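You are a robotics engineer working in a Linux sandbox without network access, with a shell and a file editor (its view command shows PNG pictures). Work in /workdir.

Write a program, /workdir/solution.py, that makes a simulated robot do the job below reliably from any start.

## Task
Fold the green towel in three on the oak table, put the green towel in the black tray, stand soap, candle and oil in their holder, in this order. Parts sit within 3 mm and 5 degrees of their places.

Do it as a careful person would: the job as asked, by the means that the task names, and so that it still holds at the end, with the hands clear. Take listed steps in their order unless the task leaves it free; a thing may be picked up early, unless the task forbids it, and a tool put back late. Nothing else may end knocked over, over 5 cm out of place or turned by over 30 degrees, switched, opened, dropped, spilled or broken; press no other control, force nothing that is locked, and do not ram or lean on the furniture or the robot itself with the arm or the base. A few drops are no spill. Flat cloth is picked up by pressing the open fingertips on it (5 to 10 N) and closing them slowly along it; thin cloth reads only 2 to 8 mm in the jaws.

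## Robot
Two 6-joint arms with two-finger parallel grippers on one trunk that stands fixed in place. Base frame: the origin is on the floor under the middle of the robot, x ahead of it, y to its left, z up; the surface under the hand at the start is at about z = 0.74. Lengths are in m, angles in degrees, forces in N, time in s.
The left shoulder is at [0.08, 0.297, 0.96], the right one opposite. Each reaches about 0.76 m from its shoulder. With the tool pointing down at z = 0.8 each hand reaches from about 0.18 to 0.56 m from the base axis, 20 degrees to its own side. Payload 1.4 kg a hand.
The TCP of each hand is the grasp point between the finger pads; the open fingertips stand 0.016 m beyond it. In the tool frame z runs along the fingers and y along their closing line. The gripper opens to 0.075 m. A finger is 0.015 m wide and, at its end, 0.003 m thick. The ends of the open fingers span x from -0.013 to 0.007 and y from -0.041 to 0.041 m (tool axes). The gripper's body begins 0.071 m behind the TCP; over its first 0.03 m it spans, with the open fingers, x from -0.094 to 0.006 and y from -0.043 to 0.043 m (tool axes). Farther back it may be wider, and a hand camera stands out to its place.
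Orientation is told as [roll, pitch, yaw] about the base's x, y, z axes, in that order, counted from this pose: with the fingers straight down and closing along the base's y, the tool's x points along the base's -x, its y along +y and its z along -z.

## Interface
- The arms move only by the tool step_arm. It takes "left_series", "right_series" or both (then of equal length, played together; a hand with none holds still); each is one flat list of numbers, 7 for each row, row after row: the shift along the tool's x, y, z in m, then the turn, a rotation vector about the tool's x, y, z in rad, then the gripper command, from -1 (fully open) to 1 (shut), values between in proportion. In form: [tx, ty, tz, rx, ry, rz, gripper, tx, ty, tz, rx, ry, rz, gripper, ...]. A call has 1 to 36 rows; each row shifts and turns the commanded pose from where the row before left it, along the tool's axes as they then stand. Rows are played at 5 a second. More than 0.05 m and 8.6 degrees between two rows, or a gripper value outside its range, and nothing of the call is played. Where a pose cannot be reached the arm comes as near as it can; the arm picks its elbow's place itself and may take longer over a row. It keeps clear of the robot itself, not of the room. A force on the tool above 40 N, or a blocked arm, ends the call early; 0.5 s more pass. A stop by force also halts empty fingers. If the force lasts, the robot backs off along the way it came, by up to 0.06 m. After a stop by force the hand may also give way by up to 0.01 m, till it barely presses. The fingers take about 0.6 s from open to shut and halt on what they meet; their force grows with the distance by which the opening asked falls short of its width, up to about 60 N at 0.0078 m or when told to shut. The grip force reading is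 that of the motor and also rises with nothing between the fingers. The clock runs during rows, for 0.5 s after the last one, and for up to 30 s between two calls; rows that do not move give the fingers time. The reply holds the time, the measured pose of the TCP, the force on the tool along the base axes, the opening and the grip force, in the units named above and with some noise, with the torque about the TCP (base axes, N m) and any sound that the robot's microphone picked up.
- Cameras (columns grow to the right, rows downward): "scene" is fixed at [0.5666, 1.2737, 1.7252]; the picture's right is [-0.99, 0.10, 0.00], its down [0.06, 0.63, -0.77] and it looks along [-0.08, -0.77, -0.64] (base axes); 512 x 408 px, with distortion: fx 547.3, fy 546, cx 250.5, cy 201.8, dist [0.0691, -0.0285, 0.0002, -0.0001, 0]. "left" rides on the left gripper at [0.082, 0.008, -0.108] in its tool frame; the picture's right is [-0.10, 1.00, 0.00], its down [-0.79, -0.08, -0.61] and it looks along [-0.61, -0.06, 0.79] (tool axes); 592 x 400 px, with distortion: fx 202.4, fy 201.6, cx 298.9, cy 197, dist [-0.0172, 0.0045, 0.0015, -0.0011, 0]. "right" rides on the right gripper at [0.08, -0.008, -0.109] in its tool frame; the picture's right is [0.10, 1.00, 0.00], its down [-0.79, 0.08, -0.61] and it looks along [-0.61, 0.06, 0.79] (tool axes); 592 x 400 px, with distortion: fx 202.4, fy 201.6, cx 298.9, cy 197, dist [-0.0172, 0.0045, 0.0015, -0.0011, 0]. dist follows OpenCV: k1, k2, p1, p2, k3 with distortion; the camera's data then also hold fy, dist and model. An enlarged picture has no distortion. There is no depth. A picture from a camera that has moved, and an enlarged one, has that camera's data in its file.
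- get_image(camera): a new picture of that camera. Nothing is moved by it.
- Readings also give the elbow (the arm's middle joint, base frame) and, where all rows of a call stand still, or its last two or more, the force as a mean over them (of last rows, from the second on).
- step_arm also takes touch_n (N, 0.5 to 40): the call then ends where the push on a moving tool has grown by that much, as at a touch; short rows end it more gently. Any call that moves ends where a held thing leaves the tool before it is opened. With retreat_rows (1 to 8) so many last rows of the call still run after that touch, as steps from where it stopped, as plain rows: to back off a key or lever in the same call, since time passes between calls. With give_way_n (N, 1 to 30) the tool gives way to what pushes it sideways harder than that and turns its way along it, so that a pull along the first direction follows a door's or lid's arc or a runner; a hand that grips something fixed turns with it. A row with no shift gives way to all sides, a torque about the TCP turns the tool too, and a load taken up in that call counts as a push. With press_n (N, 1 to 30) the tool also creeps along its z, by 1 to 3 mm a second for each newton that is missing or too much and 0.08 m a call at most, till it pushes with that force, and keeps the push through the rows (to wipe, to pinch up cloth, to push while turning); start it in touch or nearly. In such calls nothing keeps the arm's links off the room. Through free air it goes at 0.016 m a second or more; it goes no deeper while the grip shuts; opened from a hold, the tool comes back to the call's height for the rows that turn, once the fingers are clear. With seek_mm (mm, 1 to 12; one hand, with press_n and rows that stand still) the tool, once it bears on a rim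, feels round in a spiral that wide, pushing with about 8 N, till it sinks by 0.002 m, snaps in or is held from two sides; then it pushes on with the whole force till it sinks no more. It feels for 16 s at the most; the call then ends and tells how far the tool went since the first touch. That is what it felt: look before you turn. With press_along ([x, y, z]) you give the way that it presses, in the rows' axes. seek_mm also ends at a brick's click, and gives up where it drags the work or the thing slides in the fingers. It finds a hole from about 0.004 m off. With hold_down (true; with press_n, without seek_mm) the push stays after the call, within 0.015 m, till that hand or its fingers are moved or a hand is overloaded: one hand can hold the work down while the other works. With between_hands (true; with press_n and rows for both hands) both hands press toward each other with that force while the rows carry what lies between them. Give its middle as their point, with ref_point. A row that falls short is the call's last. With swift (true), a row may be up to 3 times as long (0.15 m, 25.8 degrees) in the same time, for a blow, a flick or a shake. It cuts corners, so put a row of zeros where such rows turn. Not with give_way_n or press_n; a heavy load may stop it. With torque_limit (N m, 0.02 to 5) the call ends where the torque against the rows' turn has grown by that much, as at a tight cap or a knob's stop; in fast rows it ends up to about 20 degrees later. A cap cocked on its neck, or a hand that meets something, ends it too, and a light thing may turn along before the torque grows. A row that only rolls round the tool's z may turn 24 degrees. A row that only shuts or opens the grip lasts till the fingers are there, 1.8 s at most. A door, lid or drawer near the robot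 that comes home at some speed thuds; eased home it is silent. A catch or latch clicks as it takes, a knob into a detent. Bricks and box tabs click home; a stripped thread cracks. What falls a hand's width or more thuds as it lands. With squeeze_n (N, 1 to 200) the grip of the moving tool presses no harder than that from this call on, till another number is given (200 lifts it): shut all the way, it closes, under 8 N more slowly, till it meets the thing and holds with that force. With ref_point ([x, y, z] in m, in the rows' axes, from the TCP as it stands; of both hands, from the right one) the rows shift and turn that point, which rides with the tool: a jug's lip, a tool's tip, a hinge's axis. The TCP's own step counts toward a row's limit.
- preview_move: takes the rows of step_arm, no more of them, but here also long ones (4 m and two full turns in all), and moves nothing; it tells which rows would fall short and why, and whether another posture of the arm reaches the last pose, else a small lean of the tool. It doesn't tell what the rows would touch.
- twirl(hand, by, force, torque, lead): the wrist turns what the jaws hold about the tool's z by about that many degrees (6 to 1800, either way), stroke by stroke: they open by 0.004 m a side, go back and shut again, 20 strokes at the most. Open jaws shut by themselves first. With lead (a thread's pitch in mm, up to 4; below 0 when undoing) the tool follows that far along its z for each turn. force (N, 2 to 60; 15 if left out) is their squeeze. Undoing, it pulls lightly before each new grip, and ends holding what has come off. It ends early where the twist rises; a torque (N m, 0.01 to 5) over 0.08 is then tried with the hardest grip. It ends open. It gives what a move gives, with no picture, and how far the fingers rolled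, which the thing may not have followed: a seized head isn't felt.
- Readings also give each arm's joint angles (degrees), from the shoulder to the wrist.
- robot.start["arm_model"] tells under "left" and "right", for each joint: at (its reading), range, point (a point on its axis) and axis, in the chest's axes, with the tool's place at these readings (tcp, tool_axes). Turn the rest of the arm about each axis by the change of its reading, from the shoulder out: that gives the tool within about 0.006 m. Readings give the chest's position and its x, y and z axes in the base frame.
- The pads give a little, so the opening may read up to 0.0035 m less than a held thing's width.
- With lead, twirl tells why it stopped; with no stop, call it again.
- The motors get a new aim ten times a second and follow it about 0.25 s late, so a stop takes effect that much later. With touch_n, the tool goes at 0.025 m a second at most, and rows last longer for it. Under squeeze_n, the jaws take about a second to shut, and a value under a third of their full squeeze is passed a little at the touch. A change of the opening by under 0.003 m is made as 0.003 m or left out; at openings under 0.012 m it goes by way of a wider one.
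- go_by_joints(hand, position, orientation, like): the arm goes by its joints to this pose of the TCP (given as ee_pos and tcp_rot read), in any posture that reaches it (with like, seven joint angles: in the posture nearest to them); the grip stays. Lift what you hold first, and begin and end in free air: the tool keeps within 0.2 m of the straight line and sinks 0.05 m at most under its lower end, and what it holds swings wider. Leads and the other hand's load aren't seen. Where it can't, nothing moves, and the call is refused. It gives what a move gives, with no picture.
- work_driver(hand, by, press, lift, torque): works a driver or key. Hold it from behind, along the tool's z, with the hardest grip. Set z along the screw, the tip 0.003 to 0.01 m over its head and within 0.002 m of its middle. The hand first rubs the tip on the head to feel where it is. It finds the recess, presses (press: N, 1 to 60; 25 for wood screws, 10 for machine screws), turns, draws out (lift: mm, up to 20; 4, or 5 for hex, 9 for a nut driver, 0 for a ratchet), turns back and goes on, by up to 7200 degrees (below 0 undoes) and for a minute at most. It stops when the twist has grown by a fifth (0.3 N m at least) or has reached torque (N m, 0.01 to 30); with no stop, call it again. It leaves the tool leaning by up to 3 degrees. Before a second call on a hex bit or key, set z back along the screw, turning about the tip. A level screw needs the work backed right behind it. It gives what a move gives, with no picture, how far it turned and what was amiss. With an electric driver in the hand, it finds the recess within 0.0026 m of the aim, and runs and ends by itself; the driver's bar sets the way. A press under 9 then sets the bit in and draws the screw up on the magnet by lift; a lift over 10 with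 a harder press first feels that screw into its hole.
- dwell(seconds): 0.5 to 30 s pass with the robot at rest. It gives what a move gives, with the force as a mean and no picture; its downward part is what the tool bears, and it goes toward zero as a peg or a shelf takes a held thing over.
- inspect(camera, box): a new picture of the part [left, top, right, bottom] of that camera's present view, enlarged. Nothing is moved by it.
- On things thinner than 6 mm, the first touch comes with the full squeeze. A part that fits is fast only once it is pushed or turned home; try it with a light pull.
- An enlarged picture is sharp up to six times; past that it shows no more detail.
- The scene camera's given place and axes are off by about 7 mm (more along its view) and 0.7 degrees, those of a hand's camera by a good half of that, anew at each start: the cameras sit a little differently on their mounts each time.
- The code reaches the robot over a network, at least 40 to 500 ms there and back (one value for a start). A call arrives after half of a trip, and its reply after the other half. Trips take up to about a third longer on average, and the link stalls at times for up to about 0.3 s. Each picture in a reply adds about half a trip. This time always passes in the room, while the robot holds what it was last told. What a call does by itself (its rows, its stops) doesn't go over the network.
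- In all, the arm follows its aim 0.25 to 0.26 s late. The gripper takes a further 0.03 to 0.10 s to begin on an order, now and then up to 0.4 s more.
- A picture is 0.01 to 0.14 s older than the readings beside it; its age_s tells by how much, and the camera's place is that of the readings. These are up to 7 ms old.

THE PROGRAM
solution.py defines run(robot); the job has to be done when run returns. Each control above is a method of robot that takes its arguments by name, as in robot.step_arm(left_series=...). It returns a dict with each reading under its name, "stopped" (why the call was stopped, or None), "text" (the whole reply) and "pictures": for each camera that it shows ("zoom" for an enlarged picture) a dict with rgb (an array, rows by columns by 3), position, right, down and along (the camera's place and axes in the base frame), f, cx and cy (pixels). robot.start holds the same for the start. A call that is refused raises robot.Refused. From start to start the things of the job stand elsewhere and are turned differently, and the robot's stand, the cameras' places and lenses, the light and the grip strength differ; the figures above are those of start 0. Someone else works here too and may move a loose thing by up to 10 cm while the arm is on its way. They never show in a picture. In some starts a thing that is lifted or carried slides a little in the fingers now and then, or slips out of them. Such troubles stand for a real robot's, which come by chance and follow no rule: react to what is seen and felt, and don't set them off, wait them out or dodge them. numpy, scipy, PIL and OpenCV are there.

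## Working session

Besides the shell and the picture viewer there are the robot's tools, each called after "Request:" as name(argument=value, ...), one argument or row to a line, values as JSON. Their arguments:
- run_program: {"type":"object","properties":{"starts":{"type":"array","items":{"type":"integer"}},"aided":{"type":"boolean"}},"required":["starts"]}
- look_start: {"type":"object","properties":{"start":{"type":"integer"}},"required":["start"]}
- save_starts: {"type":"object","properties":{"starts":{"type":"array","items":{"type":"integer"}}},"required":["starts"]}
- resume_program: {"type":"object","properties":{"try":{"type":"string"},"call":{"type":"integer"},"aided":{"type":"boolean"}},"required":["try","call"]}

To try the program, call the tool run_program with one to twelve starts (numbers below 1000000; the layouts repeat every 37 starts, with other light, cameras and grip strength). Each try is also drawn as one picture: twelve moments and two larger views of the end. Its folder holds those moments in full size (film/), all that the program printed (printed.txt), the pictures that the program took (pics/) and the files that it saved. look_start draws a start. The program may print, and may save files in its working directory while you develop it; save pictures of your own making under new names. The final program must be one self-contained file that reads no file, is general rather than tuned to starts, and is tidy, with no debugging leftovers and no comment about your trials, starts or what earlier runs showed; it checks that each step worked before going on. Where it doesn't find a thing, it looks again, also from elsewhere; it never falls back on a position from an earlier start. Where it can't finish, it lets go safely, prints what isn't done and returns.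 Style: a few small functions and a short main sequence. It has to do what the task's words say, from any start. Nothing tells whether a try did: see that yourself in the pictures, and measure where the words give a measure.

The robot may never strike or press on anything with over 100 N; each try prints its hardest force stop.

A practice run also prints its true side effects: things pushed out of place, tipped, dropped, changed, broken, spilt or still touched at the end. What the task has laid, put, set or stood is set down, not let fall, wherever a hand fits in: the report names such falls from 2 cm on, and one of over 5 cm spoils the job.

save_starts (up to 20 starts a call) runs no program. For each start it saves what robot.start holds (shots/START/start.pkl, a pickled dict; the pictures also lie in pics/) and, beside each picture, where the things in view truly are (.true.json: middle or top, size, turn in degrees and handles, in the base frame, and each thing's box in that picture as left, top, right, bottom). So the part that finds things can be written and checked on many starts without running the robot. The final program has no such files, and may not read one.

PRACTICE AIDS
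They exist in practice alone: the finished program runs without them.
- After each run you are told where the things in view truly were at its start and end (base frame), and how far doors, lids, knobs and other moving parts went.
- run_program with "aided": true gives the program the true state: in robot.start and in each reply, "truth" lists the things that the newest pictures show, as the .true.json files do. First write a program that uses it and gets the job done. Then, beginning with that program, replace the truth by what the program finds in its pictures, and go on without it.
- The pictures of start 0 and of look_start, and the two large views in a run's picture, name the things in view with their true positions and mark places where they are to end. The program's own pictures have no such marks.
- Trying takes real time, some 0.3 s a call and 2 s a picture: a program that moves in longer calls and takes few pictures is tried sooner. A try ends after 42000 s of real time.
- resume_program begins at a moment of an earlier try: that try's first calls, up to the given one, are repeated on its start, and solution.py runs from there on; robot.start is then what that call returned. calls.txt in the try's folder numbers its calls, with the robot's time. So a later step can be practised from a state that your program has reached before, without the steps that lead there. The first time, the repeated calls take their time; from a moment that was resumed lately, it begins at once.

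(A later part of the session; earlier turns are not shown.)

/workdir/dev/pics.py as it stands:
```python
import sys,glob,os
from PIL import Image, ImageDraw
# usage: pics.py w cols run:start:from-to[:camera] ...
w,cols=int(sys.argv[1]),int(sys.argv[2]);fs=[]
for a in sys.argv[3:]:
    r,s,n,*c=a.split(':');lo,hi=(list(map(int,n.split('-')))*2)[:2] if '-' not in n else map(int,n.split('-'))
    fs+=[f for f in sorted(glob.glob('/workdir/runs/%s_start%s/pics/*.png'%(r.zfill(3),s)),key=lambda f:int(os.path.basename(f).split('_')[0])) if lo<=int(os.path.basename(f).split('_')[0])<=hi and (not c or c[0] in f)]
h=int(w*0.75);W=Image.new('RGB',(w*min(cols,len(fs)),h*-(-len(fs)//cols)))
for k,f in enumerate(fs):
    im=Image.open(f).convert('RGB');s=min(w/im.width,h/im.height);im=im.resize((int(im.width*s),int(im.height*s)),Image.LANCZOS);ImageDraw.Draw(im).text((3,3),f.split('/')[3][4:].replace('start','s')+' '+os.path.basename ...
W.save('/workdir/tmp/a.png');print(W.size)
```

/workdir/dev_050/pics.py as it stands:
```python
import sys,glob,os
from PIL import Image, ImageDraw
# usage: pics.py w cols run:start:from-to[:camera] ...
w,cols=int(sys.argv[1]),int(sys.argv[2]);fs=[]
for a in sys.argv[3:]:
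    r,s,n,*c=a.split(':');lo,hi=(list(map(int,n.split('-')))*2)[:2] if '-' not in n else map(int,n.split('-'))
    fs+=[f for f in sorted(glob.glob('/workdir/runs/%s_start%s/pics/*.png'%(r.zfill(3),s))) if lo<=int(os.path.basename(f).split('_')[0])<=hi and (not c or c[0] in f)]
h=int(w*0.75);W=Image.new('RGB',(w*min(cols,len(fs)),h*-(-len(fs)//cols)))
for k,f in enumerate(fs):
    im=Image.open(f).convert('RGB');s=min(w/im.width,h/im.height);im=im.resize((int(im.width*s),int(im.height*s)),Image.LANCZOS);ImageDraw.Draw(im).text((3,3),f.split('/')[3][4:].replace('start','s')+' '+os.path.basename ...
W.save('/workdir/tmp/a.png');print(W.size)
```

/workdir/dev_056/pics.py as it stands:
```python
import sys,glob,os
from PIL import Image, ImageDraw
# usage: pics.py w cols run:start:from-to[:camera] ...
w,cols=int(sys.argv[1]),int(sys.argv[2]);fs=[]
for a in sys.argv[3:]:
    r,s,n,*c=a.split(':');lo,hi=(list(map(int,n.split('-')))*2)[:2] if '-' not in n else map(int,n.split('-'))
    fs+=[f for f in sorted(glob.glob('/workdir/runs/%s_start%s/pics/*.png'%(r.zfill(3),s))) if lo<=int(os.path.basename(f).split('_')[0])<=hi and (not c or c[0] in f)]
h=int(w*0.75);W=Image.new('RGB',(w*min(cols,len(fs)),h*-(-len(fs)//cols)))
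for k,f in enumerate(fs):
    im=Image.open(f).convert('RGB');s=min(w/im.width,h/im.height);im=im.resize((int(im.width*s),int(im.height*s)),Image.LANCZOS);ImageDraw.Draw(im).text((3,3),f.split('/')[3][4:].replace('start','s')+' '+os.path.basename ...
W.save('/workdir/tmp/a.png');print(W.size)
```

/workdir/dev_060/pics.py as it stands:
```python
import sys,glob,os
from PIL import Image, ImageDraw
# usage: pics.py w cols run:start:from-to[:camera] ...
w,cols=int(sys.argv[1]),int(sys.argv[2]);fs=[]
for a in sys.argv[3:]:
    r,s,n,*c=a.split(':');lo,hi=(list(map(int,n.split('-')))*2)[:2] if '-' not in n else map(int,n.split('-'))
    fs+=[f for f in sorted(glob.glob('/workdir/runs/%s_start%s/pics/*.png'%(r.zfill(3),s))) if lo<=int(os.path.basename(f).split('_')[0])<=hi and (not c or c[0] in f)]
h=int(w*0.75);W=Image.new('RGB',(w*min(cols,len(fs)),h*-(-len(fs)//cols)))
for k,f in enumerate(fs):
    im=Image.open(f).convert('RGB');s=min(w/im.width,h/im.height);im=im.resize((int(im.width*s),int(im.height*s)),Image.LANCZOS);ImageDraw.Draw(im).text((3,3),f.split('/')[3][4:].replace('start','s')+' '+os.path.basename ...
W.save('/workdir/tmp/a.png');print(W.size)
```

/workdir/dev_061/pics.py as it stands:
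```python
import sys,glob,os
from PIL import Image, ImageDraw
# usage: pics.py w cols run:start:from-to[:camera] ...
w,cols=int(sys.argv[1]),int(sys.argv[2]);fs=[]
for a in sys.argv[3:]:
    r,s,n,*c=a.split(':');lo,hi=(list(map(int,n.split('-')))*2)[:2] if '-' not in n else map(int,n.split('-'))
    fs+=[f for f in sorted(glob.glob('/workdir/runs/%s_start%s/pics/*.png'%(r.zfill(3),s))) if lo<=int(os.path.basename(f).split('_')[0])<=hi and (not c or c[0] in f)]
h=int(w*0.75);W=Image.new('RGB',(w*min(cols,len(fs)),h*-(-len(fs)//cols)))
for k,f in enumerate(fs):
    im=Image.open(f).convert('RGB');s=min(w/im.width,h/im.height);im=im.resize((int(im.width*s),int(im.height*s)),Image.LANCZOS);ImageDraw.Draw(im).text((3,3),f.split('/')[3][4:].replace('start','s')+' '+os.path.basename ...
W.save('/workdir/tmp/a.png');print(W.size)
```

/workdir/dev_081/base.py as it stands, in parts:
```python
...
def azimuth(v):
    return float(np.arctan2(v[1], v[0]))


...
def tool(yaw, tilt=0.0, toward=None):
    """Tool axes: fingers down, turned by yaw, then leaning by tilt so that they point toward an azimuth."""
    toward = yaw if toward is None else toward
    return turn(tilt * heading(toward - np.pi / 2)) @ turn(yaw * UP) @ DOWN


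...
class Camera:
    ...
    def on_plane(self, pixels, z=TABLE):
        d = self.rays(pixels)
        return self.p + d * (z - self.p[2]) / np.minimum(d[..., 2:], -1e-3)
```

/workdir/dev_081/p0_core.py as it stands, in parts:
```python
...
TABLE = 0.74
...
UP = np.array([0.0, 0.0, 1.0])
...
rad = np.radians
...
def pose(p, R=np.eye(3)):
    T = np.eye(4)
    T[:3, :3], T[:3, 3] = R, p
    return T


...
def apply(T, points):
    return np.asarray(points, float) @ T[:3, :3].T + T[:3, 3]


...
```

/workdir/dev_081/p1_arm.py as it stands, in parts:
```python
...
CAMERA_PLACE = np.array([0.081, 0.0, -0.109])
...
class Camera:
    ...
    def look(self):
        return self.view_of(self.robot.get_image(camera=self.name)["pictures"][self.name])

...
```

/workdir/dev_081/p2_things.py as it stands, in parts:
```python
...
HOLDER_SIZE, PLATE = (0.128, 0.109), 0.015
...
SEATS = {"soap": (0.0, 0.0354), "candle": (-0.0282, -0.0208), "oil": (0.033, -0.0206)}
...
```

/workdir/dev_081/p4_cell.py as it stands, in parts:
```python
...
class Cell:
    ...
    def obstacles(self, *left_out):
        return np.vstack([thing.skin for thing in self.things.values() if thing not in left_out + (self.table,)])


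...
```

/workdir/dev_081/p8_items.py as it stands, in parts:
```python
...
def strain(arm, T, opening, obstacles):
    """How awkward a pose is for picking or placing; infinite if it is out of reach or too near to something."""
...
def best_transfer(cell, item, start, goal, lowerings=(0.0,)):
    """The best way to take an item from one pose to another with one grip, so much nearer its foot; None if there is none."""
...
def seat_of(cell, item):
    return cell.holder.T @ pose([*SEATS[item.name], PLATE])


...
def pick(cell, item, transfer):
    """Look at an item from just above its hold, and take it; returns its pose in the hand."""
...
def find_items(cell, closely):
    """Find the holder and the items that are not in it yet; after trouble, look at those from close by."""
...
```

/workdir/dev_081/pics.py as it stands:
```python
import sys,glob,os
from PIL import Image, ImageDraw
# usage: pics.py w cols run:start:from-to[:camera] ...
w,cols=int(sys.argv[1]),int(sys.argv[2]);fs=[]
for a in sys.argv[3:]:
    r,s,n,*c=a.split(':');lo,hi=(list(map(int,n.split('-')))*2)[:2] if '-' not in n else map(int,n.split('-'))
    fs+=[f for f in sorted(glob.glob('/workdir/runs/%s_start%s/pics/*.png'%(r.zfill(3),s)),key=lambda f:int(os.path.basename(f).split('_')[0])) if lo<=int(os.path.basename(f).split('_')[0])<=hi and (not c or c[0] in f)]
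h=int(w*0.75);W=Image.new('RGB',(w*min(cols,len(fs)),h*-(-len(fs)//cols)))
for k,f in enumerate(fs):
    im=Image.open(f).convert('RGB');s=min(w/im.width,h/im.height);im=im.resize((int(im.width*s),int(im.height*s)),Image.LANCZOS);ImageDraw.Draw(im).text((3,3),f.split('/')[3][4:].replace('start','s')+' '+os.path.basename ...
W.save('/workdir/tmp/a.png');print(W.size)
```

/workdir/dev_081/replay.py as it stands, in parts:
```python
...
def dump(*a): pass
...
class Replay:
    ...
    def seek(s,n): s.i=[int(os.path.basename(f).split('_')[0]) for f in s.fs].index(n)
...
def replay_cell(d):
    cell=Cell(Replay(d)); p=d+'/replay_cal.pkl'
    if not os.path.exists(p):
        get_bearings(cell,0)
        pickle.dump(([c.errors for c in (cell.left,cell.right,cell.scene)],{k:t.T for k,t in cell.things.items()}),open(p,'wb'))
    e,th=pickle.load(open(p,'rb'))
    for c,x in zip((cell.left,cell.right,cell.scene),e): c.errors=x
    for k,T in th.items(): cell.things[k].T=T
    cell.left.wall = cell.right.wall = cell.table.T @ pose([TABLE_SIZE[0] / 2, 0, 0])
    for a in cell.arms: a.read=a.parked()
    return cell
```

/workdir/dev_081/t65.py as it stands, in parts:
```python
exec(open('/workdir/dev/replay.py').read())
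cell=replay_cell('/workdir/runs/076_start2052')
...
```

View /workdir/tmp/a.png

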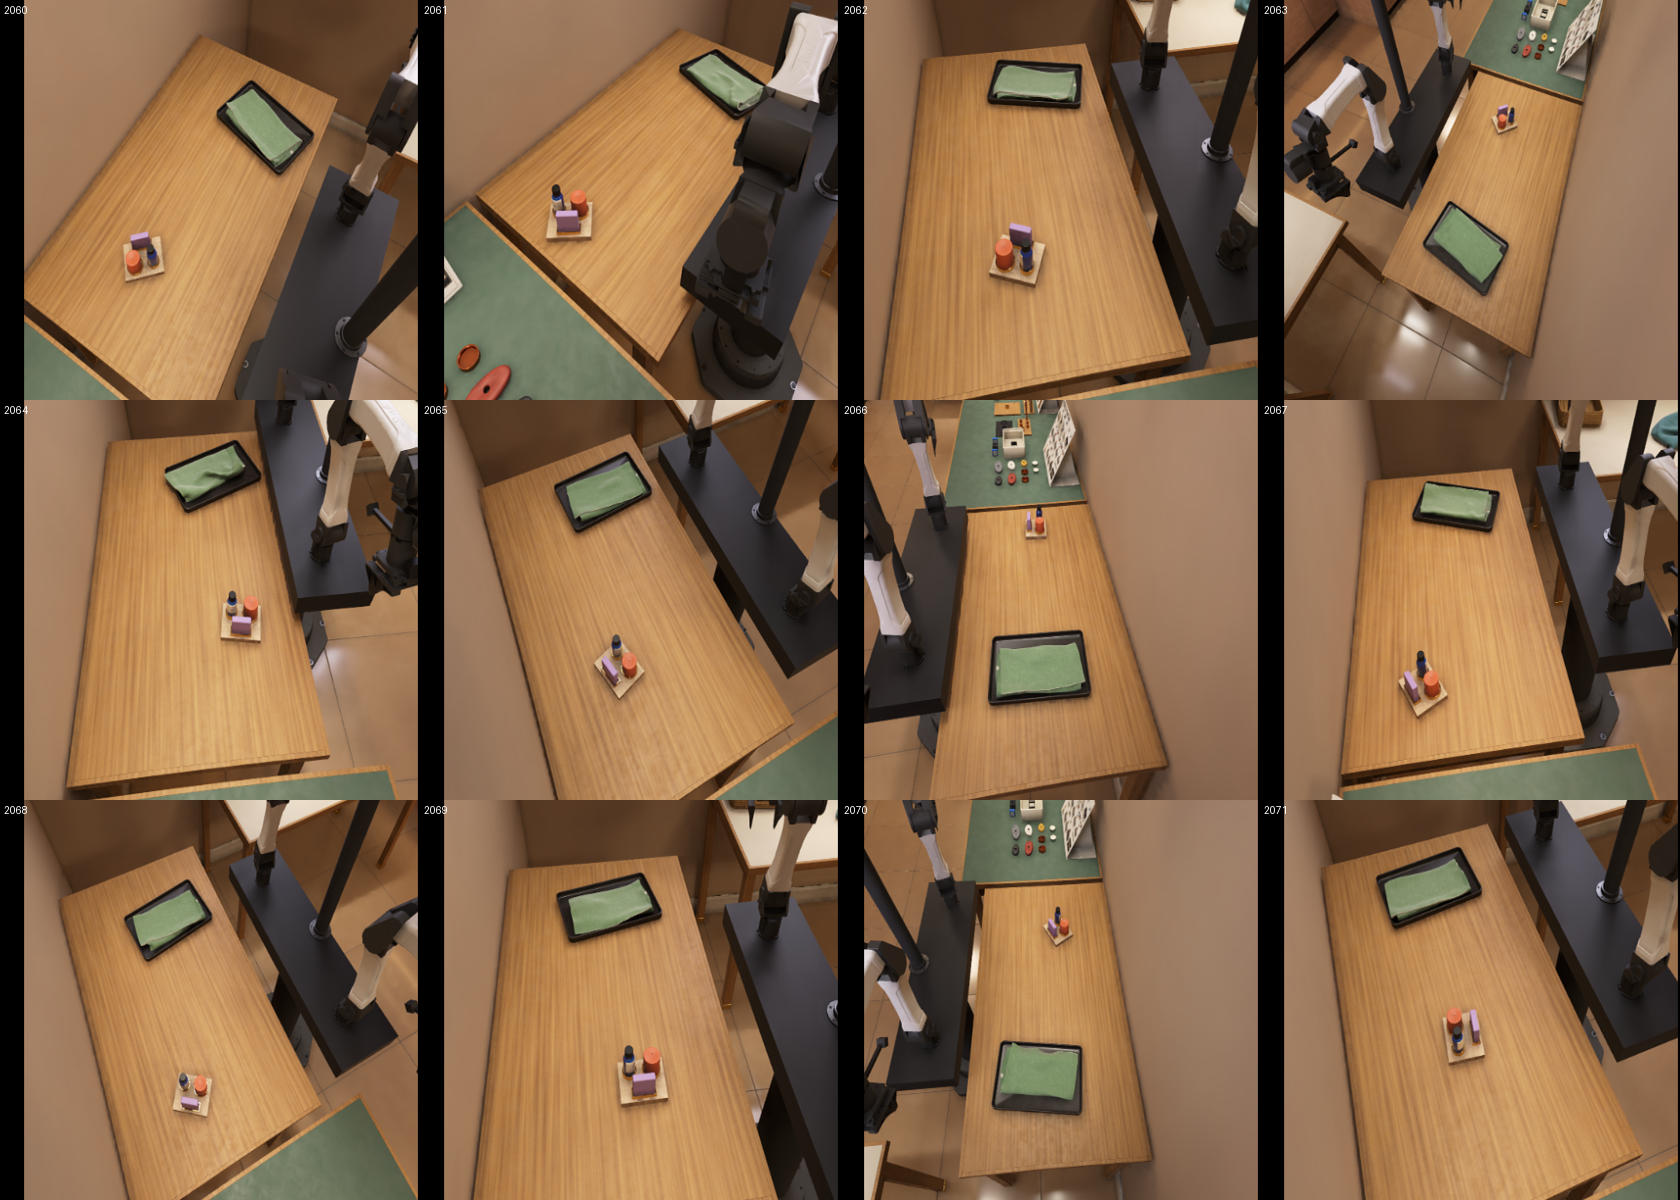

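Request:
run_program(
  starts=[2072,2073,2074,2075,2076,2077,2078,2079,2080,2081,2082,2083],
)

```text
start 2072: the program ran to its end; ended at 497 s after 296 calls; force stops 0; side effects: none; picture: runs/082_start2072/film.png
truly, at the start (base frame, m): green towel middle [0.533, 0.028, 0.769], its own corners [[0.424, 0.092, 0.748], [0.53, 0.086, 0.743], [0.664, -0.047, 0.743], [0.528, 0.089, 0.75]], 19% lying open; oak table top [0.585, -0.03, 0.74], turned 90.0 degrees; guest tray top [0.512, -0.304, 0.745], turned -101.0 degrees; stone holder middle [0.608, 0.337, 0.755], turned -162.0 degrees; guest soap middle [0.3, 0.351, 0.77], turned -65.0 degrees; votive candle middle [0.37, 0.362, 0.767], turned -71.0 degrees; bath oil middle [0.349, 0.174, 0.782], turned -77.0 degrees; black tray middle [0.512, -0.304, 0.751], turned -101.0 degrees
truly, at the end (base frame, m): green towel middle [0.511, -0.315, 0.756], its own corners [[0.384, -0.218, 0.759], [0.665, -0.285, 0.763], [0.648, -0.42, 0.767], [0.358, -0.367, 0.77]], 34% lying open; oak table top [0.585, -0.03, 0.74], turned 90.0 degrees; guest tray top [0.512, -0.304, 0.745], turned -101.0 degrees; stone holder middle [0.608, 0.337, 0.755], turned -162.0 degrees; guest soap middle [0.619, 0.302, 0.786], turned 18.0 degrees; votive candle middle [0.629, 0.364, 0.783], turned -40.0 degrees; bath oil middle [0.57, 0.345, 0.798], turned -67.0 degrees
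Trouble: the oil has slid in the fingers

start 2073: the program ran to its end; ended at 753 s after 391 calls; force stops 0; side effects: none; picture: runs/082_start2073/film.png
truly, at the start (base frame, m): green towel middle [0.487, -0.124, 0.762], its own corners [[0.392, -0.044, 0.748], [0.483, -0.071, 0.743], [0.611, -0.223, 0.743], [0.501, -0.063, 0.742]], 27% lying open; oak table top [0.535, -0.08, 0.74], turned 90.0 degrees; guest tray top [0.424, -0.363, 0.745], turned -96.0 degrees; stone holder middle [0.586, 0.298, 0.755], turned -123.0 degrees; guest soap middle [0.436, 0.41, 0.77], turned -66.0 degrees; votive candle middle [0.318, 0.108, 0.767], turned 79.0 degrees; bath oil middle [0.351, 0.379, 0.782], turned 115.0 degrees; black tray middle [0.424, -0.363, 0.751], turned -96.0 degrees
truly, at the end (base frame, m): green towel middle [0.421, -0.375, 0.754], its own corners [[0.286, -0.454, 0.767], [0.578, -0.443, 0.748], [0.567, -0.341, 0.753], [0.273, -0.325, 0.758]], 38% lying open; oak table top [0.535, -0.08, 0.74], turned 90.0 degrees; guest tray top [0.424, -0.363, 0.745], turned -96.0 degrees; stone holder middle [0.586, 0.298, 0.755], turned -123.0 degrees; guest soap middle [0.616, 0.279, 0.786], turned 57.0 degrees; votive candle middle [0.585, 0.333, 0.783], turned 111.0 degrees; bath oil middle [0.551, 0.282, 0.798], turned 133.0 degrees
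Trouble: the fingers close on something else or on nothing

start 2074: the program ran to its end; ended at 1328 s after 711 calls; force stops 0; side effects: none; picture: runs/082_start2074/film.png
truly, at the start (base frame, m): green towel middle [0.449, -0.256, 0.768], its own corners [[0.366, -0.158, 0.749], [0.45, -0.19, 0.743], [0.549, -0.366, 0.745], [0.5, -0.192, 0.743]], 20% lying open; guest tray top [0.483, -0.527, 0.745], turned -81.0 degrees; stone holder middle [0.495, 0.221, 0.755], turned 19.0 degrees; guest soap middle [0.361, 0.308, 0.77], turned 167.0 degrees; votive candle middle [0.221, 0.019, 0.767], turned 157.0 degrees; bath oil middle [0.31, 0.051, 0.782], turned 117.0 degrees; black tray middle [0.483, -0.527, 0.751], turned -81.0 degrees
truly, at the end (base frame, m): green towel middle [0.489, -0.517, 0.755], its own corners [[0.653, -0.46, 0.765], [0.363, -0.437, 0.763], [0.342, -0.568, 0.755], [0.637, -0.539, 0.752]], 38% lying open; oak table top [0.485, -0.23, 0.74], turned 90.0 degrees; guest tray top [0.483, -0.527, 0.745], turned -81.0 degrees; stone holder middle [0.5, 0.214, 0.755], turned 18.0 degrees; guest soap middle [0.49, 0.248, 0.786], turned -162.0 degrees; votive candle middle [0.199, 0.071, 0.767], turned 157.0 degrees; bath oil middle [0.338, 0.223, 0.782], turned 150.0 degrees; black pebble middle [0.31, 0.631, 0.748], turned -93.0 degrees
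Trouble: the fingers close on something else or on nothing
Trouble: the towel does not lie open
Trouble: the towel's free end does not lie open
Trouble: the soap has slid in the fingers
Trouble: the candle is not where it was
Trouble: the candle is not where it was
Trouble: the candle is not where it was
Trouble: the candle is not where it was
Trouble: the candle is not where it was
Trouble: the candle is not where it was
Trouble: the candle is not where it was
Trouble: the candle is not where it was
Trouble: the candle is not where it was
Trouble: the candle is not where it was
Trouble: the candle is not where it was
Trouble: the candle is not where it was
Not done: stand the candle in the holder
Not done: stand the oil in the holder

start 2075: the program ran to its end; ended at 483 s after 267 calls; force stops 0; side effects: none; picture: runs/082_start2075/film.png
truly, at the start (base frame, m): green towel middle [0.495, 0.007, 0.765], its own corners [[0.396, 0.096, 0.749], [0.494, 0.069, 0.743], [0.59, -0.104, 0.757], [0.513, 0.061, 0.745]], 22% lying open; oak table top [0.585, -0.03, 0.74], turned 90.0 degrees; guest tray top [0.56, -0.461, 0.745], turned -98.0 degrees; stone holder middle [0.607, 0.215, 0.755], turned 162.0 degrees; guest soap middle [0.36, 0.472, 0.77], turned -100.0 degrees; votive candle middle [0.469, 0.422, 0.767], turned 140.0 degrees; bath oil middle [0.326, 0.18, 0.782], turned 167.0 degrees; black pebble middle [0.409, 0.831, 0.748], turned -93.0 degrees; red pebble middle [0.495, 0.839, 0.749], turned -95.0 degrees
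truly, at the end (base frame, m): green towel middle [0.556, -0.472, 0.755], its own corners [[0.421, -0.379, 0.76], [0.704, -0.437, 0.757], [0.7, -0.578, 0.761], [0.408, -0.534, 0.761]], 36% lying open; oak table top [0.585, -0.03, 0.74], turned 90.0 degrees; guest tray top [0.56, -0.461, 0.745], turned -98.0 degrees; stone holder middle [0.608, 0.215, 0.755], turned 162.0 degrees; guest soap middle [0.597, 0.182, 0.786], turned 162.0 degrees; votive candle middle [0.641, 0.226, 0.783], turned 78.0 degrees; bath oil middle [0.583, 0.246, 0.798], turned -176.0 degrees

start 2076: the program ran to its end; ended at 646 s after 340 calls; force stops 0; side effects: none; picture: runs/082_start2076/film.png
truly, at the start (base frame, m): green towel middle [0.45, -0.233, 0.769], its own corners [[0.353, -0.155, 0.745], [0.444, -0.173, 0.743], [0.565, -0.335, 0.743], [0.446, -0.179, 0.75]], 18% lying open; guest tray top [0.391, -0.51, 0.745], turned -76.0 degrees; stone holder middle [0.61, 0.078, 0.755], turned 145.0 degrees; guest soap middle [0.4, 0.297, 0.77], turned -114.0 degrees; votive candle middle [0.356, 0.04, 0.767], turned -137.0 degrees; bath oil middle [0.227, 0.203, 0.782], turned -74.0 degrees; black tray middle [0.391, -0.51, 0.751], turned -76.0 degrees
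truly, at the end (base frame, m): green towel middle [0.388, -0.497, 0.754], its own corners [[0.546, -0.514, 0.753], [0.26, -0.596, 0.758], [0.245, -0.442, 0.766], [0.538, -0.401, 0.759]], 37% lying open; oak table top [0.485, -0.23, 0.74], turned 90.0 degrees; guest tray top [0.391, -0.51, 0.745], turned -76.0 degrees; stone holder middle [0.61, 0.078, 0.755], turned 145.0 degrees; guest soap middle [0.591, 0.049, 0.786], turned 145.0 degrees; votive candle middle [0.645, 0.078, 0.783], turned -105.0 degrees; bath oil middle [0.595, 0.113, 0.798], turned -83.0 degrees
Trouble: the soap has slid in the fingers

start 2077: the program ran to its end; ended at 892 s after 474 calls; force stops 0; side effects: none; picture: runs/082_start2077/film.png
truly, at the start (base frame, m): green towel middle [0.397, -0.396, 0.767], its own corners [[0.334, -0.284, 0.748], [0.423, -0.357, 0.743], [0.445, -0.537, 0.747], [0.429, -0.342, 0.748]], 21% lying open; oak table top [0.485, -0.33, 0.74], turned 90.0 degrees; guest tray top [0.355, -0.763, 0.745], turned -83.0 degrees; stone holder middle [0.618, -0.02, 0.755], turned 7.0 degrees; guest soap middle [0.258, 0.164, 0.77], turned -63.0 degrees; votive candle middle [0.42, 0.029, 0.767], turned 154.0 degrees; bath oil middle [0.253, 0.029, 0.782], turned 84.0 degrees; black pebble middle [0.31, 0.531, 0.748], turned -93.0 degrees; red pebble middle [0.395, 0.538, 0.749], turned -95.0 degrees; candle cup middle [0.48, 0.53, 0.746], turned 90.0 degrees; candle cup middle [0.48, 0.61, 0.746], turned 90.0 degrees; grey pebble middle [0.311, 0.674, 0.749], turned -86.0 degrees; white pebble middle [0.394, 0.685, 0.748], turned -84.0 degrees; tea light middle [0.555, 0.61, 0.748], turned 90.0 degrees; yellow pebble middle [0.48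, 0.706, 0.748], turned -88.0 degrees
truly, at the end (base frame, m): green towel middle [0.349, -0.759, 0.754], its own corners [[0.21, -0.837, 0.758], [0.504, -0.809, 0.755], [0.507, -0.68, 0.752], [0.212, -0.679, 0.762]], 37% lying open; oak table top [0.485, -0.33, 0.74], turned 90.0 degrees; guest tray top [0.355, -0.763, 0.745], turned -83.0 degrees; stone holder middle [0.619, -0.02, 0.755], turned 7.0 degrees; guest soap middle [0.615, 0.016, 0.786], turned -173.0 degrees; votive candle middle [0.594, -0.044, 0.783], turned 106.0 degrees; bath oil middle [0.655, -0.036, 0.798], turned 93.0 degrees
Trouble: the towel's free end does not lie open

start 2078: the program ran to its end; ended at 481 s after 273 calls; force stops 0; side effects: none; picture: runs/082_start2078/film.png
truly, at the start (base frame, m): green towel middle [0.605, -0.078, 0.766], its own corners [[0.525, 0.021, 0.75], [0.62, -0.018, 0.743], [0.687, -0.198, 0.746], [0.606, 0.013, 0.743]], 19% lying open; guest tray top [0.557, -0.501, 0.745], turned -88.0 degrees; stone holder middle [0.418, 0.226, 0.755], turned 162.0 degrees; guest soap middle [0.452, 0.429, 0.77], turned 35.0 degrees; votive candle middle [0.47, 0.349, 0.767], turned 36.0 degrees; bath oil middle [0.496, 0.116, 0.782], turned -87.0 degrees; black pebble middle [0.46, 0.781, 0.748], turned -93.0 degrees; red pebble middle [0.545, 0.788, 0.749], turned -95.0 degrees
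truly, at the end (base frame, m): green towel middle [0.571, -0.481, 0.758], its own corners [[0.724, -0.516, 0.754], [0.432, -0.561, 0.757], [0.438, -0.402, 0.773], [0.727, -0.399, 0.758]], 34% lying open; oak table top [0.635, -0.08, 0.74], turned 90.0 degrees; stone holder middle [0.418, 0.226, 0.755], turned 162.0 degrees; guest soap middle [0.408, 0.192, 0.786], turned -17.0 degrees; votive candle middle [0.451, 0.237, 0.783], turned 52.0 degrees; bath oil middle [0.394, 0.255, 0.798], turned -121.0 degrees

start 2079: the program ran to its end; ended at 487 s after 270 calls; force stops 0; side effects: none; picture: runs/082_start2079/film.png
truly, at the start (base frame, m): green towel middle [0.499, -0.104, 0.767], its own corners [[0.389, -0.048, 0.748], [0.488, -0.049, 0.743], [0.633, -0.168, 0.743], [0.49, -0.038, 0.743]], 20% lying open; oak table top [0.535, -0.08, 0.74], turned 90.0 degrees; guest tray top [0.411, -0.38, 0.745], turned -78.0 degrees; stone holder middle [0.415, 0.319, 0.755], turned 80.0 degrees; guest soap middle [0.458, 0.11, 0.77], turned 178.0 degrees; votive candle middle [0.263, 0.16, 0.767], turned 29.0 degrees; bath oil middle [0.318, 0.295, 0.782], turned 87.0 degrees; black tray middle [0.411, -0.38, 0.751], turned -78.0 degrees
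truly, at the end (base frame, m): green towel middle [0.405, -0.363, 0.754], its own corners [[0.563, -0.392, 0.754], [0.273, -0.455, 0.756], [0.267, -0.307, 0.772], [0.561, -0.292, 0.754]], 37% lying open; oak table top [0.535, -0.08, 0.74], turned 90.0 degrees; guest tray top [0.411, -0.38, 0.745], turned -78.0 degrees; stone holder middle [0.415, 0.319, 0.755], turned 80.0 degrees; guest soap middle [0.381, 0.325, 0.786], turned -99.0 degrees; votive candle middle [0.432, 0.288, 0.783], turned 5.0 degrees; bath oil middle [0.442, 0.348, 0.798], turned 142.0 degrees

start 2080: the program ran to its end; ended at 682 s after 388 calls; force stops 0; side effects: none; picture: runs/082_start2080/film.png
truly, at the start (base frame, m): green towel middle [0.514, -0.101, 0.768], its own corners [[0.476, 0.019, 0.748], [0.55, -0.053, 0.743], [0.563, -0.238, 0.743], [0.589, -0.06, 0.743]], 19% lying open; oak table top [0.534, -0.152, 0.74], turned 45.0 degrees; guest tray top [0.209, -0.346, 0.745], turned -117.0 degrees; stone holder middle [0.771, 0.251, 0.755], turned 135.0 degrees; guest soap middle [0.642, 0.251, 0.77], turned 148.0 degrees; votive candle middle [0.506, 0.114, 0.767], turned -49.0 degrees; bath oil middle [0.453, 0.194, 0.782], turned 94.0 degrees; black tray middle [0.209, -0.346, 0.751], turned -117.0 degrees
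truly, at the end (base frame, m): green towel middle [0.21, -0.344, 0.757], its own corners [[0.117, -0.22, 0.761], [0.342, -0.361, 0.763], [0.333, -0.47, 0.764], [0.058, -0.366, 0.759]], 34% lying open; oak table top [0.534, -0.152, 0.74], turned 45.0 degrees; guest tray top [0.209, -0.348, 0.745], turned -118.0 degrees; stone holder middle [0.741, 0.258, 0.755], turned 136.0 degrees; guest soap middle [0.717, 0.233, 0.786], turned 136.0 degrees; votive candle middle [0.775, 0.253, 0.783], turned 62.0 degrees; bath oil middle [0.732, 0.296, 0.798], turned 134.0 degrees; black tray middle [0.209, -0.348, 0.751], turned -118.0 degrees
Trouble: the holder has not come along

start 2081: the program ran to its end; ended at 564 s after 316 calls; force stops 0; side effects: none; picture: runs/082_start2081/film.png
truly, at the start (base frame, m): green towel middle [0.592, -0.071, 0.766], its own corners [[0.498, 0.009, 0.746], [0.585, -0.013, 0.743], [0.704, -0.171, 0.744], [0.615, -0.008, 0.743]], 20% lying open; oak table top [0.635, -0.08, 0.74], turned 90.0 degrees; guest tray top [0.53, -0.383, 0.745], turned -73.0 degrees; stone holder middle [0.739, 0.379, 0.755], turned -12.0 degrees; guest soap middle [0.537, 0.248, 0.77], turned 114.0 degrees; votive candle middle [0.373, 0.225, 0.767], turned -132.0 degrees; bath oil middle [0.512, 0.148, 0.782], turned -179.0 degrees; black pebble middle [0.46, 0.781, 0.748], turned -93.0 degrees; red pebble middle [0.545, 0.788, 0.749], turned -95.0 degrees; black tray middle [0.53, -0.383, 0.751], turned -73.0 degrees
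truly, at the end (base frame, m): green towel middle [0.537, -0.365, 0.756], its own corners [[0.667, -0.355, 0.753], [0.407, -0.456, 0.757], [0.383, -0.335, 0.768], [0.667, -0.254, 0.757]], 34% lying open; oak table top [0.635, -0.08, 0.74], turned 90.0 degrees; guest tray top [0.53, -0.383, 0.745], turned -73.0 degrees; stone holder middle [0.714, 0.37, 0.755], turned 2.0 degrees; guest soap middle [0.713, 0.406, 0.786], turned -178.0 degrees; votive candle middle [0.687, 0.349, 0.783], turned -176.0 degrees; bath oil middle [0.748, 0.351, 0.798], turned -38.0 degrees

start 2082: the program ran to its end; ended at 432 s after 251 calls; force stops 0; side effects: none; picture: runs/082_start2082/film.png
truly, at the start (base frame, m): green towel middle [0.401, -0.114, 0.768], its own corners [[0.36, 0.002, 0.743], [0.426, -0.079, 0.743], [0.443, -0.259, 0.744], [0.422, -0.063, 0.743]], 20% lying open; oak table top [0.535, -0.08, 0.74], turned 90.0 degrees; guest tray top [0.49, -0.521, 0.745], turned -82.0 degrees; stone holder middle [0.521, 0.131, 0.755], turned 88.0 degrees; guest soap middle [0.563, 0.295, 0.77], turned -6.0 degrees; votive candle middle [0.375, 0.419, 0.767], turned -61.0 degrees; bath oil middle [0.279, 0.32, 0.782], turned -113.0 degrees
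truly, at the end (base frame, m): green towel middle [0.487, -0.511, 0.756], its own corners [[0.635, -0.546, 0.762], [0.344, -0.574, 0.762], [0.348, -0.445, 0.773], [0.64, -0.432, 0.752]], 35% lying open; oak table top [0.535, -0.08, 0.74], turned 90.0 degrees; guest tray top [0.49, -0.521, 0.745], turned -82.0 degrees; stone holder middle [0.522, 0.131, 0.755], turned 88.0 degrees; guest soap middle [0.486, 0.133, 0.786], turned -92.0 degrees; votive candle middle [0.542, 0.102, 0.783], turned -65.0 degrees; bath oil middle [0.543, 0.163, 0.798], turned -34.0 degrees

start 2083: the program ran to its end; ended at 518 s after 298 calls; force stops 0; side effects: none; picture: runs/082_start2083/film.png
truly, at the start (base frame, m): green towel middle [0.381, -0.141, 0.77], its own corners [[0.313, -0.024, 0.748], [0.411, -0.091, 0.743], [0.444, -0.27, 0.743], [0.434, -0.096, 0.753]], 19% lying open; oak table top [0.485, -0.13, 0.74], turned 90.0 degrees; guest tray top [0.46, -0.472, 0.745], turned -81.0 degrees; stone holder middle [0.561, 0.3, 0.755], turned -90.0 degrees; guest soap middle [0.314, 0.153, 0.77], turned 59.0 degrees; votive candle middle [0.432, 0.199, 0.767], turned -56.0 degrees; bath oil middle [0.393, 0.057, 0.782], turned -24.0 degrees
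truly, at the end (base frame, m): green towel middle [0.452, -0.468, 0.755], its own corners [[0.31, -0.547, 0.756], [0.604, -0.522, 0.753], [0.603, -0.373, 0.765], [0.306, -0.396, 0.772]], 36% lying open; oak table top [0.485, -0.13, 0.74], turned 90.0 degrees; guest tray top [0.46, -0.472, 0.745], turned -81.0 degrees; stone holder middle [0.561, 0.3, 0.755], turned -90.0 degrees; guest soap middle [0.596, 0.3, 0.786], turned -90.0 degrees; votive candle middle [0.54, 0.327, 0.783], turned -84.0 degrees; bath oil middle [0.54, 0.266, 0.798], turned 104.0 degrees; black pebble middle [0.31, 0.731, 0.748], turned -93.0 degrees
```

```bash
cd /workdir && ls runs/082_start2074/pics/*.png | xargs -n1 basename | sort -n | awk -F'[_.]' '{printf "%s%s ", $1, substr($2,1,1)}' | fold -w 200 | sed -n '1,2p;7,20p'
```

```text
000l 000r 000s 002s 003s 004z 005z 006z 007z 008z 011l 014l 016l 019l 021l 024l 027l 029l 032l 034l 038r 041r 043r 046r 048r 051r 053r 056r 059r 061r 064s 065s 066z 067z 068z 069z 070z 071s 073r 074s 
075z 079l 080z 095l 097z 104s 105z 106s 107z 109l 110l 111z 114s 115z 116s 117z 119l 120l 121z 124s 125z 126s 127z 129l 130l 131z 134s 135z 136s 138r 139s 140z 142s 144r 145s 146z 153s 155r 156s 157z 
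531s 532z 533s 534z 536l 537l 538z 540s 541z 543l 544z 547s 548z 549s 550z 552l 553l 554z 556s 557z 558s 559z 561l 562l 563z 565s 566z 568l 569z 572s 573z 574s 575z 577l 578l 579z 581s 582z 583s 584z 
586l 587l 588z 590s 591z 593l 594z 597s 598z 599s 600z 602l 603l 604z 606s 607z 608s 609z 611l 612l 613z 615s 616z 618l 619z 622s 623z 624s 625z 627l 628l 629z 631s 632z 633s 634z 636l 637l 638z 640s 
641z 643l 644z 647s 648z 649s 650z 652l 653l 654z 656s 657z 658s 659z 661l 662l 663z 665s 666z 668l 669z 672s 673z 674s 675z 677l 678l 679z 681s 682z 683s 684z 686l 687l 688z 690s 691z 693l 694z 697s 
698z 699s 700z 702l 703l 704z 706s 707z 708s 709z 711l 712l 713z 715s 716z 718l 719z 722s 723z 724s 725z 727l 728l 729z 731s 732z 733s 734z 736l 737l 738z 740s 741z 743l 744z 
```

Request:
save_starts(
  starts=[2074],
)

```text
shots/2074: start.pkl, pics/000_scene.true.json, pics/000_right.true.json, pics/000_left.true.json
```

```bash
cd /workdir && python dev/pics.py 400 4 82:2074:547-569
```

```text
(1600, 1500)
```

View /workdir/tmp/a.png

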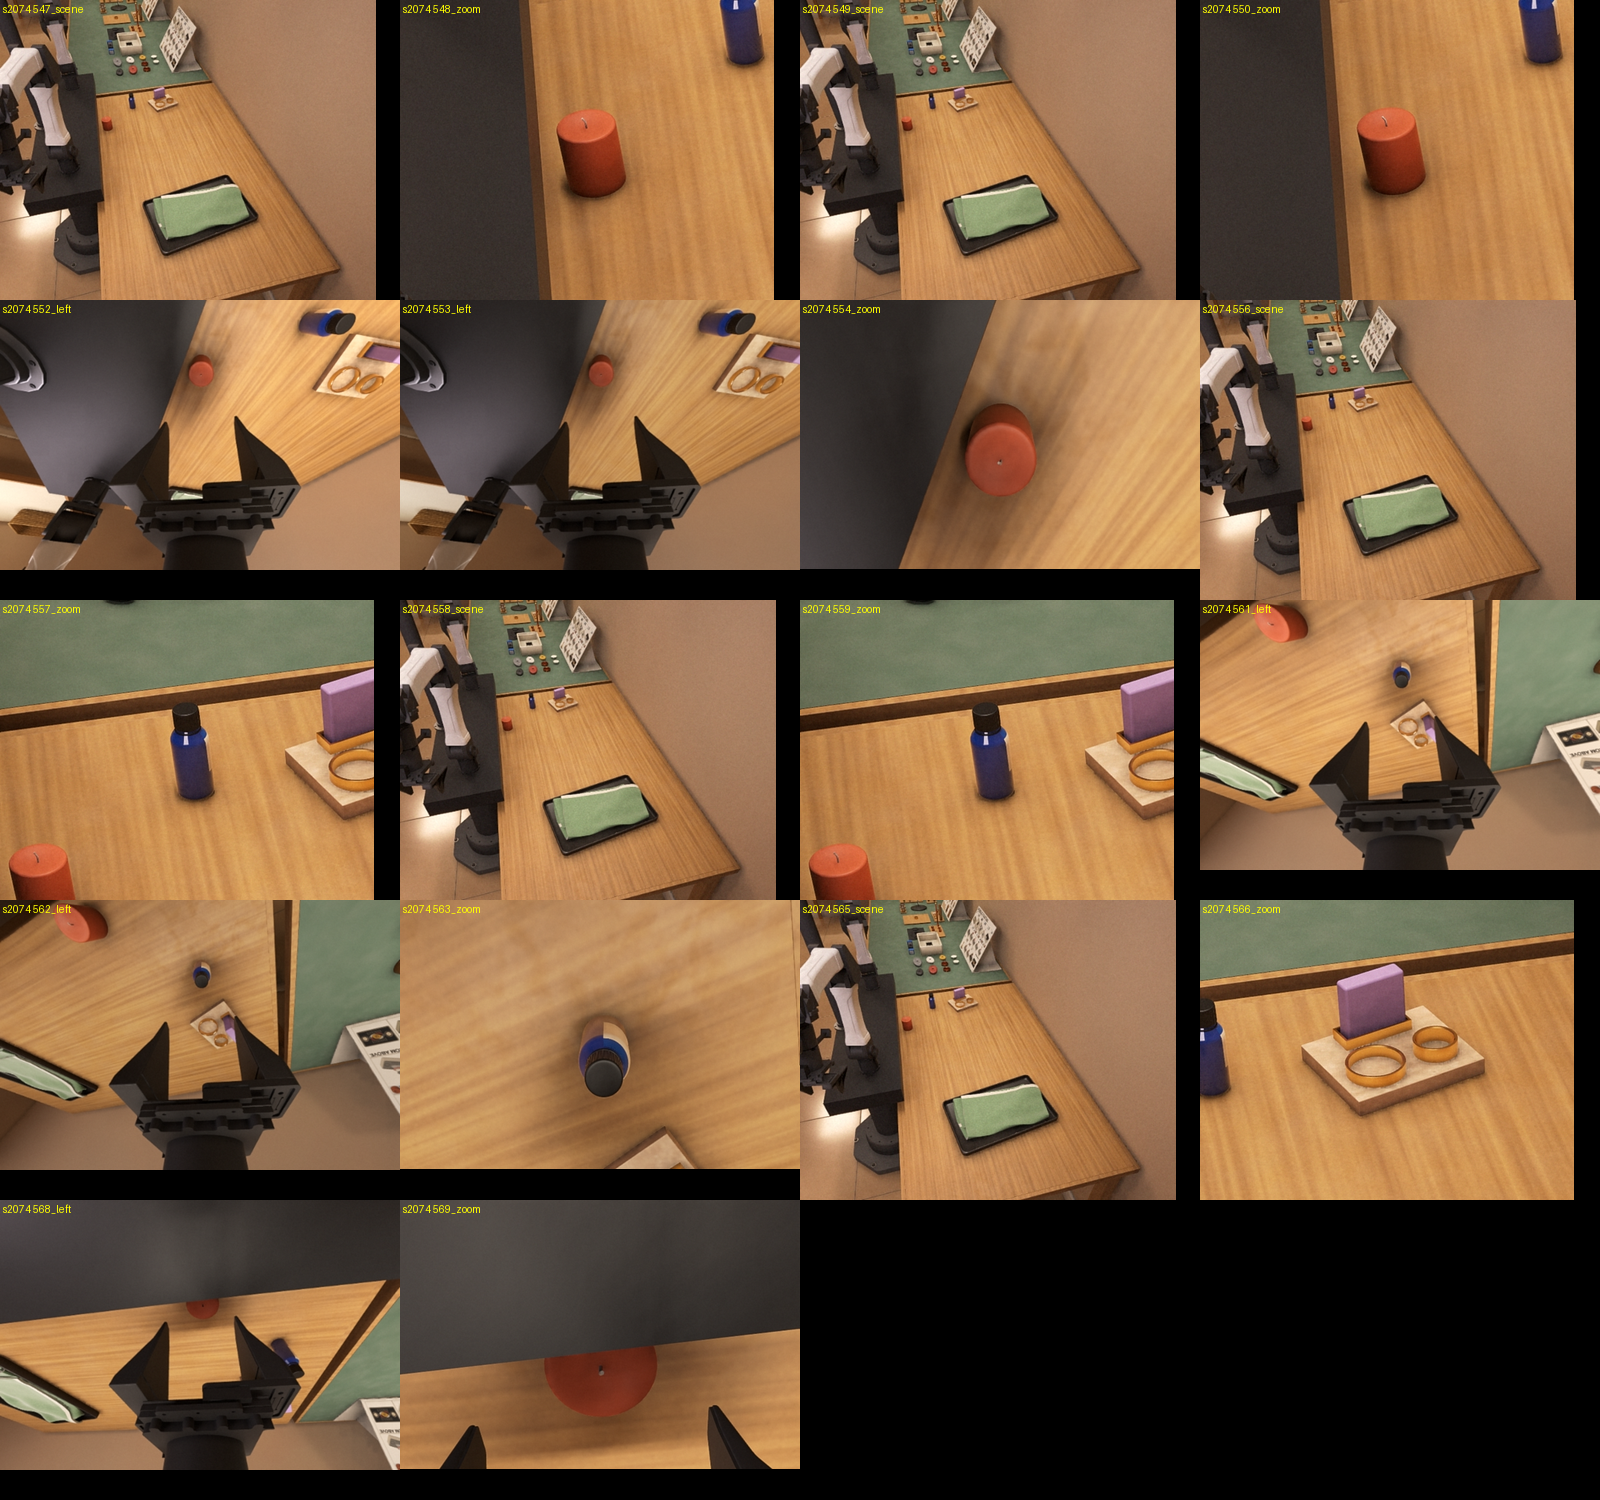

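```bash
cd /workdir && cat > dev/t69.py <<'EOF'
exec(open('/workdir/dev/replay.py').read())
cell=replay_cell('/workdir/runs/082_start2074'); r=cell.robot
soap,candle,oil=cell.items; cell.lane=pose([0.45,-0.2,TABLE])
cell.seated[soap]=pose([*SEATS['soap'],PLATE]); soap.T=cell.holder.T@cell.seated[soap]
r.seek(547); find_items(cell,1)
for k,t in cell.things.items(): print(k,t.T[:3,3],np.degrees(azimuth(t.T[:3,0])))
pickle.dump({k:t.T for k,t in cell.things.items()},open('/workdir/tmp/s2074.pkl','wb'))
tr=best_transfer(cell,candle,candle.T,seat_of(cell,candle)); print(tr.cost,tr.arm.name,tr.pick.cost,apply(tr.pick.T,CAMERA_PLACE))
r.seek(568); v=cell.left.look(); print('cam',v.T[:3,3],'deck edge',v.on_plane(np.array([[10,174.],[300,145],[560,119]]),0.86))
for arm in cell.arms:
  for tilt in range(-30,50,10):
    out=[]
    for yaw in range(0,360,15):
        T=candle.T@pose(0.04*UP,tool(rad(yaw),rad(tilt))); c=strain(arm,T,0.071,cell.obstacles(candle))
        if c<9: out.append((round(np.degrees(azimuth(-T[:3,0]))),round(float(c),1),apply(T,CAMERA_PLACE)[0].round(2).item()))
    print(arm.name,tilt,out)
EOF
python dev/t69.py
```

```text
find tray scene 0.97 1.0
find holder scene 0.87 0.62
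find holder scene 0 0.0Traceback (most recent call last):
  File "/workdir/dev/t69.py", line 2, in <module>
    cell=replay_cell('/workdir/runs/082_start2074'); r=cell.robot
  File "<string>", line 22, in replay_cell
  File "<string>", line 1131, in get_bearings
  File "<string>", line 1114, in survey_all
  File "<string>", line 1103, in survey
  File "<string>", line 1083, in find
  File "<string>", line 1064, in scene_views
  File "<string>", line 304, in zoom
  File "<string>", line 18, in inspect
  File "<string>", line 16, in nxt
AssertionError: ('zoom', '/workdir/runs/082_start2074/pics/011_left.png')
```

```bash
cd /workdir && sed -i "s|^    if not os.path.exists(p):|    for a in cell.arms: a.read=a.parked()\n    if not os.path.exists(p):|" dev/replay.py && python dev/t69.py
```

```text
find tray scene 0.97 1.0
find holder scene 0.85 1.0
find soap scene 0.78 1.0
find candle scene 1.0 1.0
find oil scene 0.84 1.0
find tray scene 0.99 1.0
find holder scene 0.92 1.0
find soap scene 1.0 1.0
find candle scene 1.0 1.0
find oil scene 0.83 1.0
misfit 0.4327626081550324 [3, 1, 2, 1]
find candle scene 1.0 1.0
examine candle [0. 0. 1.] None
find oil scene 0.94 1.0
examine oil [0. 0. 1.] None
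find holder scene 0.93 1.0
SURVEY None
table [ 0.506 -0.227  0.74 ] 1.329806505246511
tray [ 0.503 -0.517  0.74 ] 10.255413869712536
holder [0.503 0.225 0.74 ] 19.291313237703715
soap [0.491 0.258 0.755] 19.291313237703715
candle [0.206 0.075 0.74 ] -0.11839884249771586
oil [0.341 0.23  0.74 ] -7.413823881430359
0.6575882844700599 left 0.04344118256491546 [0.125 0.075 0.889]
cam [0.12  0.084 0.966] deck edge [[ 0.166 -0.102  0.86 ]
 [ 0.166  0.08   0.86 ]
 [ 0.164  0.214  0.86 ]]
left -30 [(0, 0.4, 0.19), (15, 0.4, 0.19), (-15, 0.4, 0.19)]
left -20 [(0, 0.2, 0.17), (15, 0.2, 0.17), (-15, 0.2, 0.17)]
left -10 [(0, 0.1, 0.14), (15, 0.1, 0.15), (-15, 0.1, 0.15)]
left 0 [(0, 0.0, 0.12), (15, 0.1, 0.13)]
left 10 [(0, 0.1, 0.11)]
left 20 []
left 30 []
left 40 []
right -30 [(-30, 0.5, 0.19), (-15, 0.5, 0.19)]
right -20 [(0, 0.2, 0.17), (-30, 0.3, 0.17), (-15, 0.2, 0.17)]
right -10 [(0, 0.1, 0.14), (15, 0.1, 0.15), (30, 0.1, 0.15), (-30, 0.1, 0.15), (-15, 0.1, 0.15)]
right 0 [(0, 0.1, 0.12), (15, 0.0, 0.13), (-15, 0.1, 0.13)]
right 10 [(0, 0.1, 0.11), (-15, 0.1, 0.11)]
right 20 []
right 30 []
right 40 []
```

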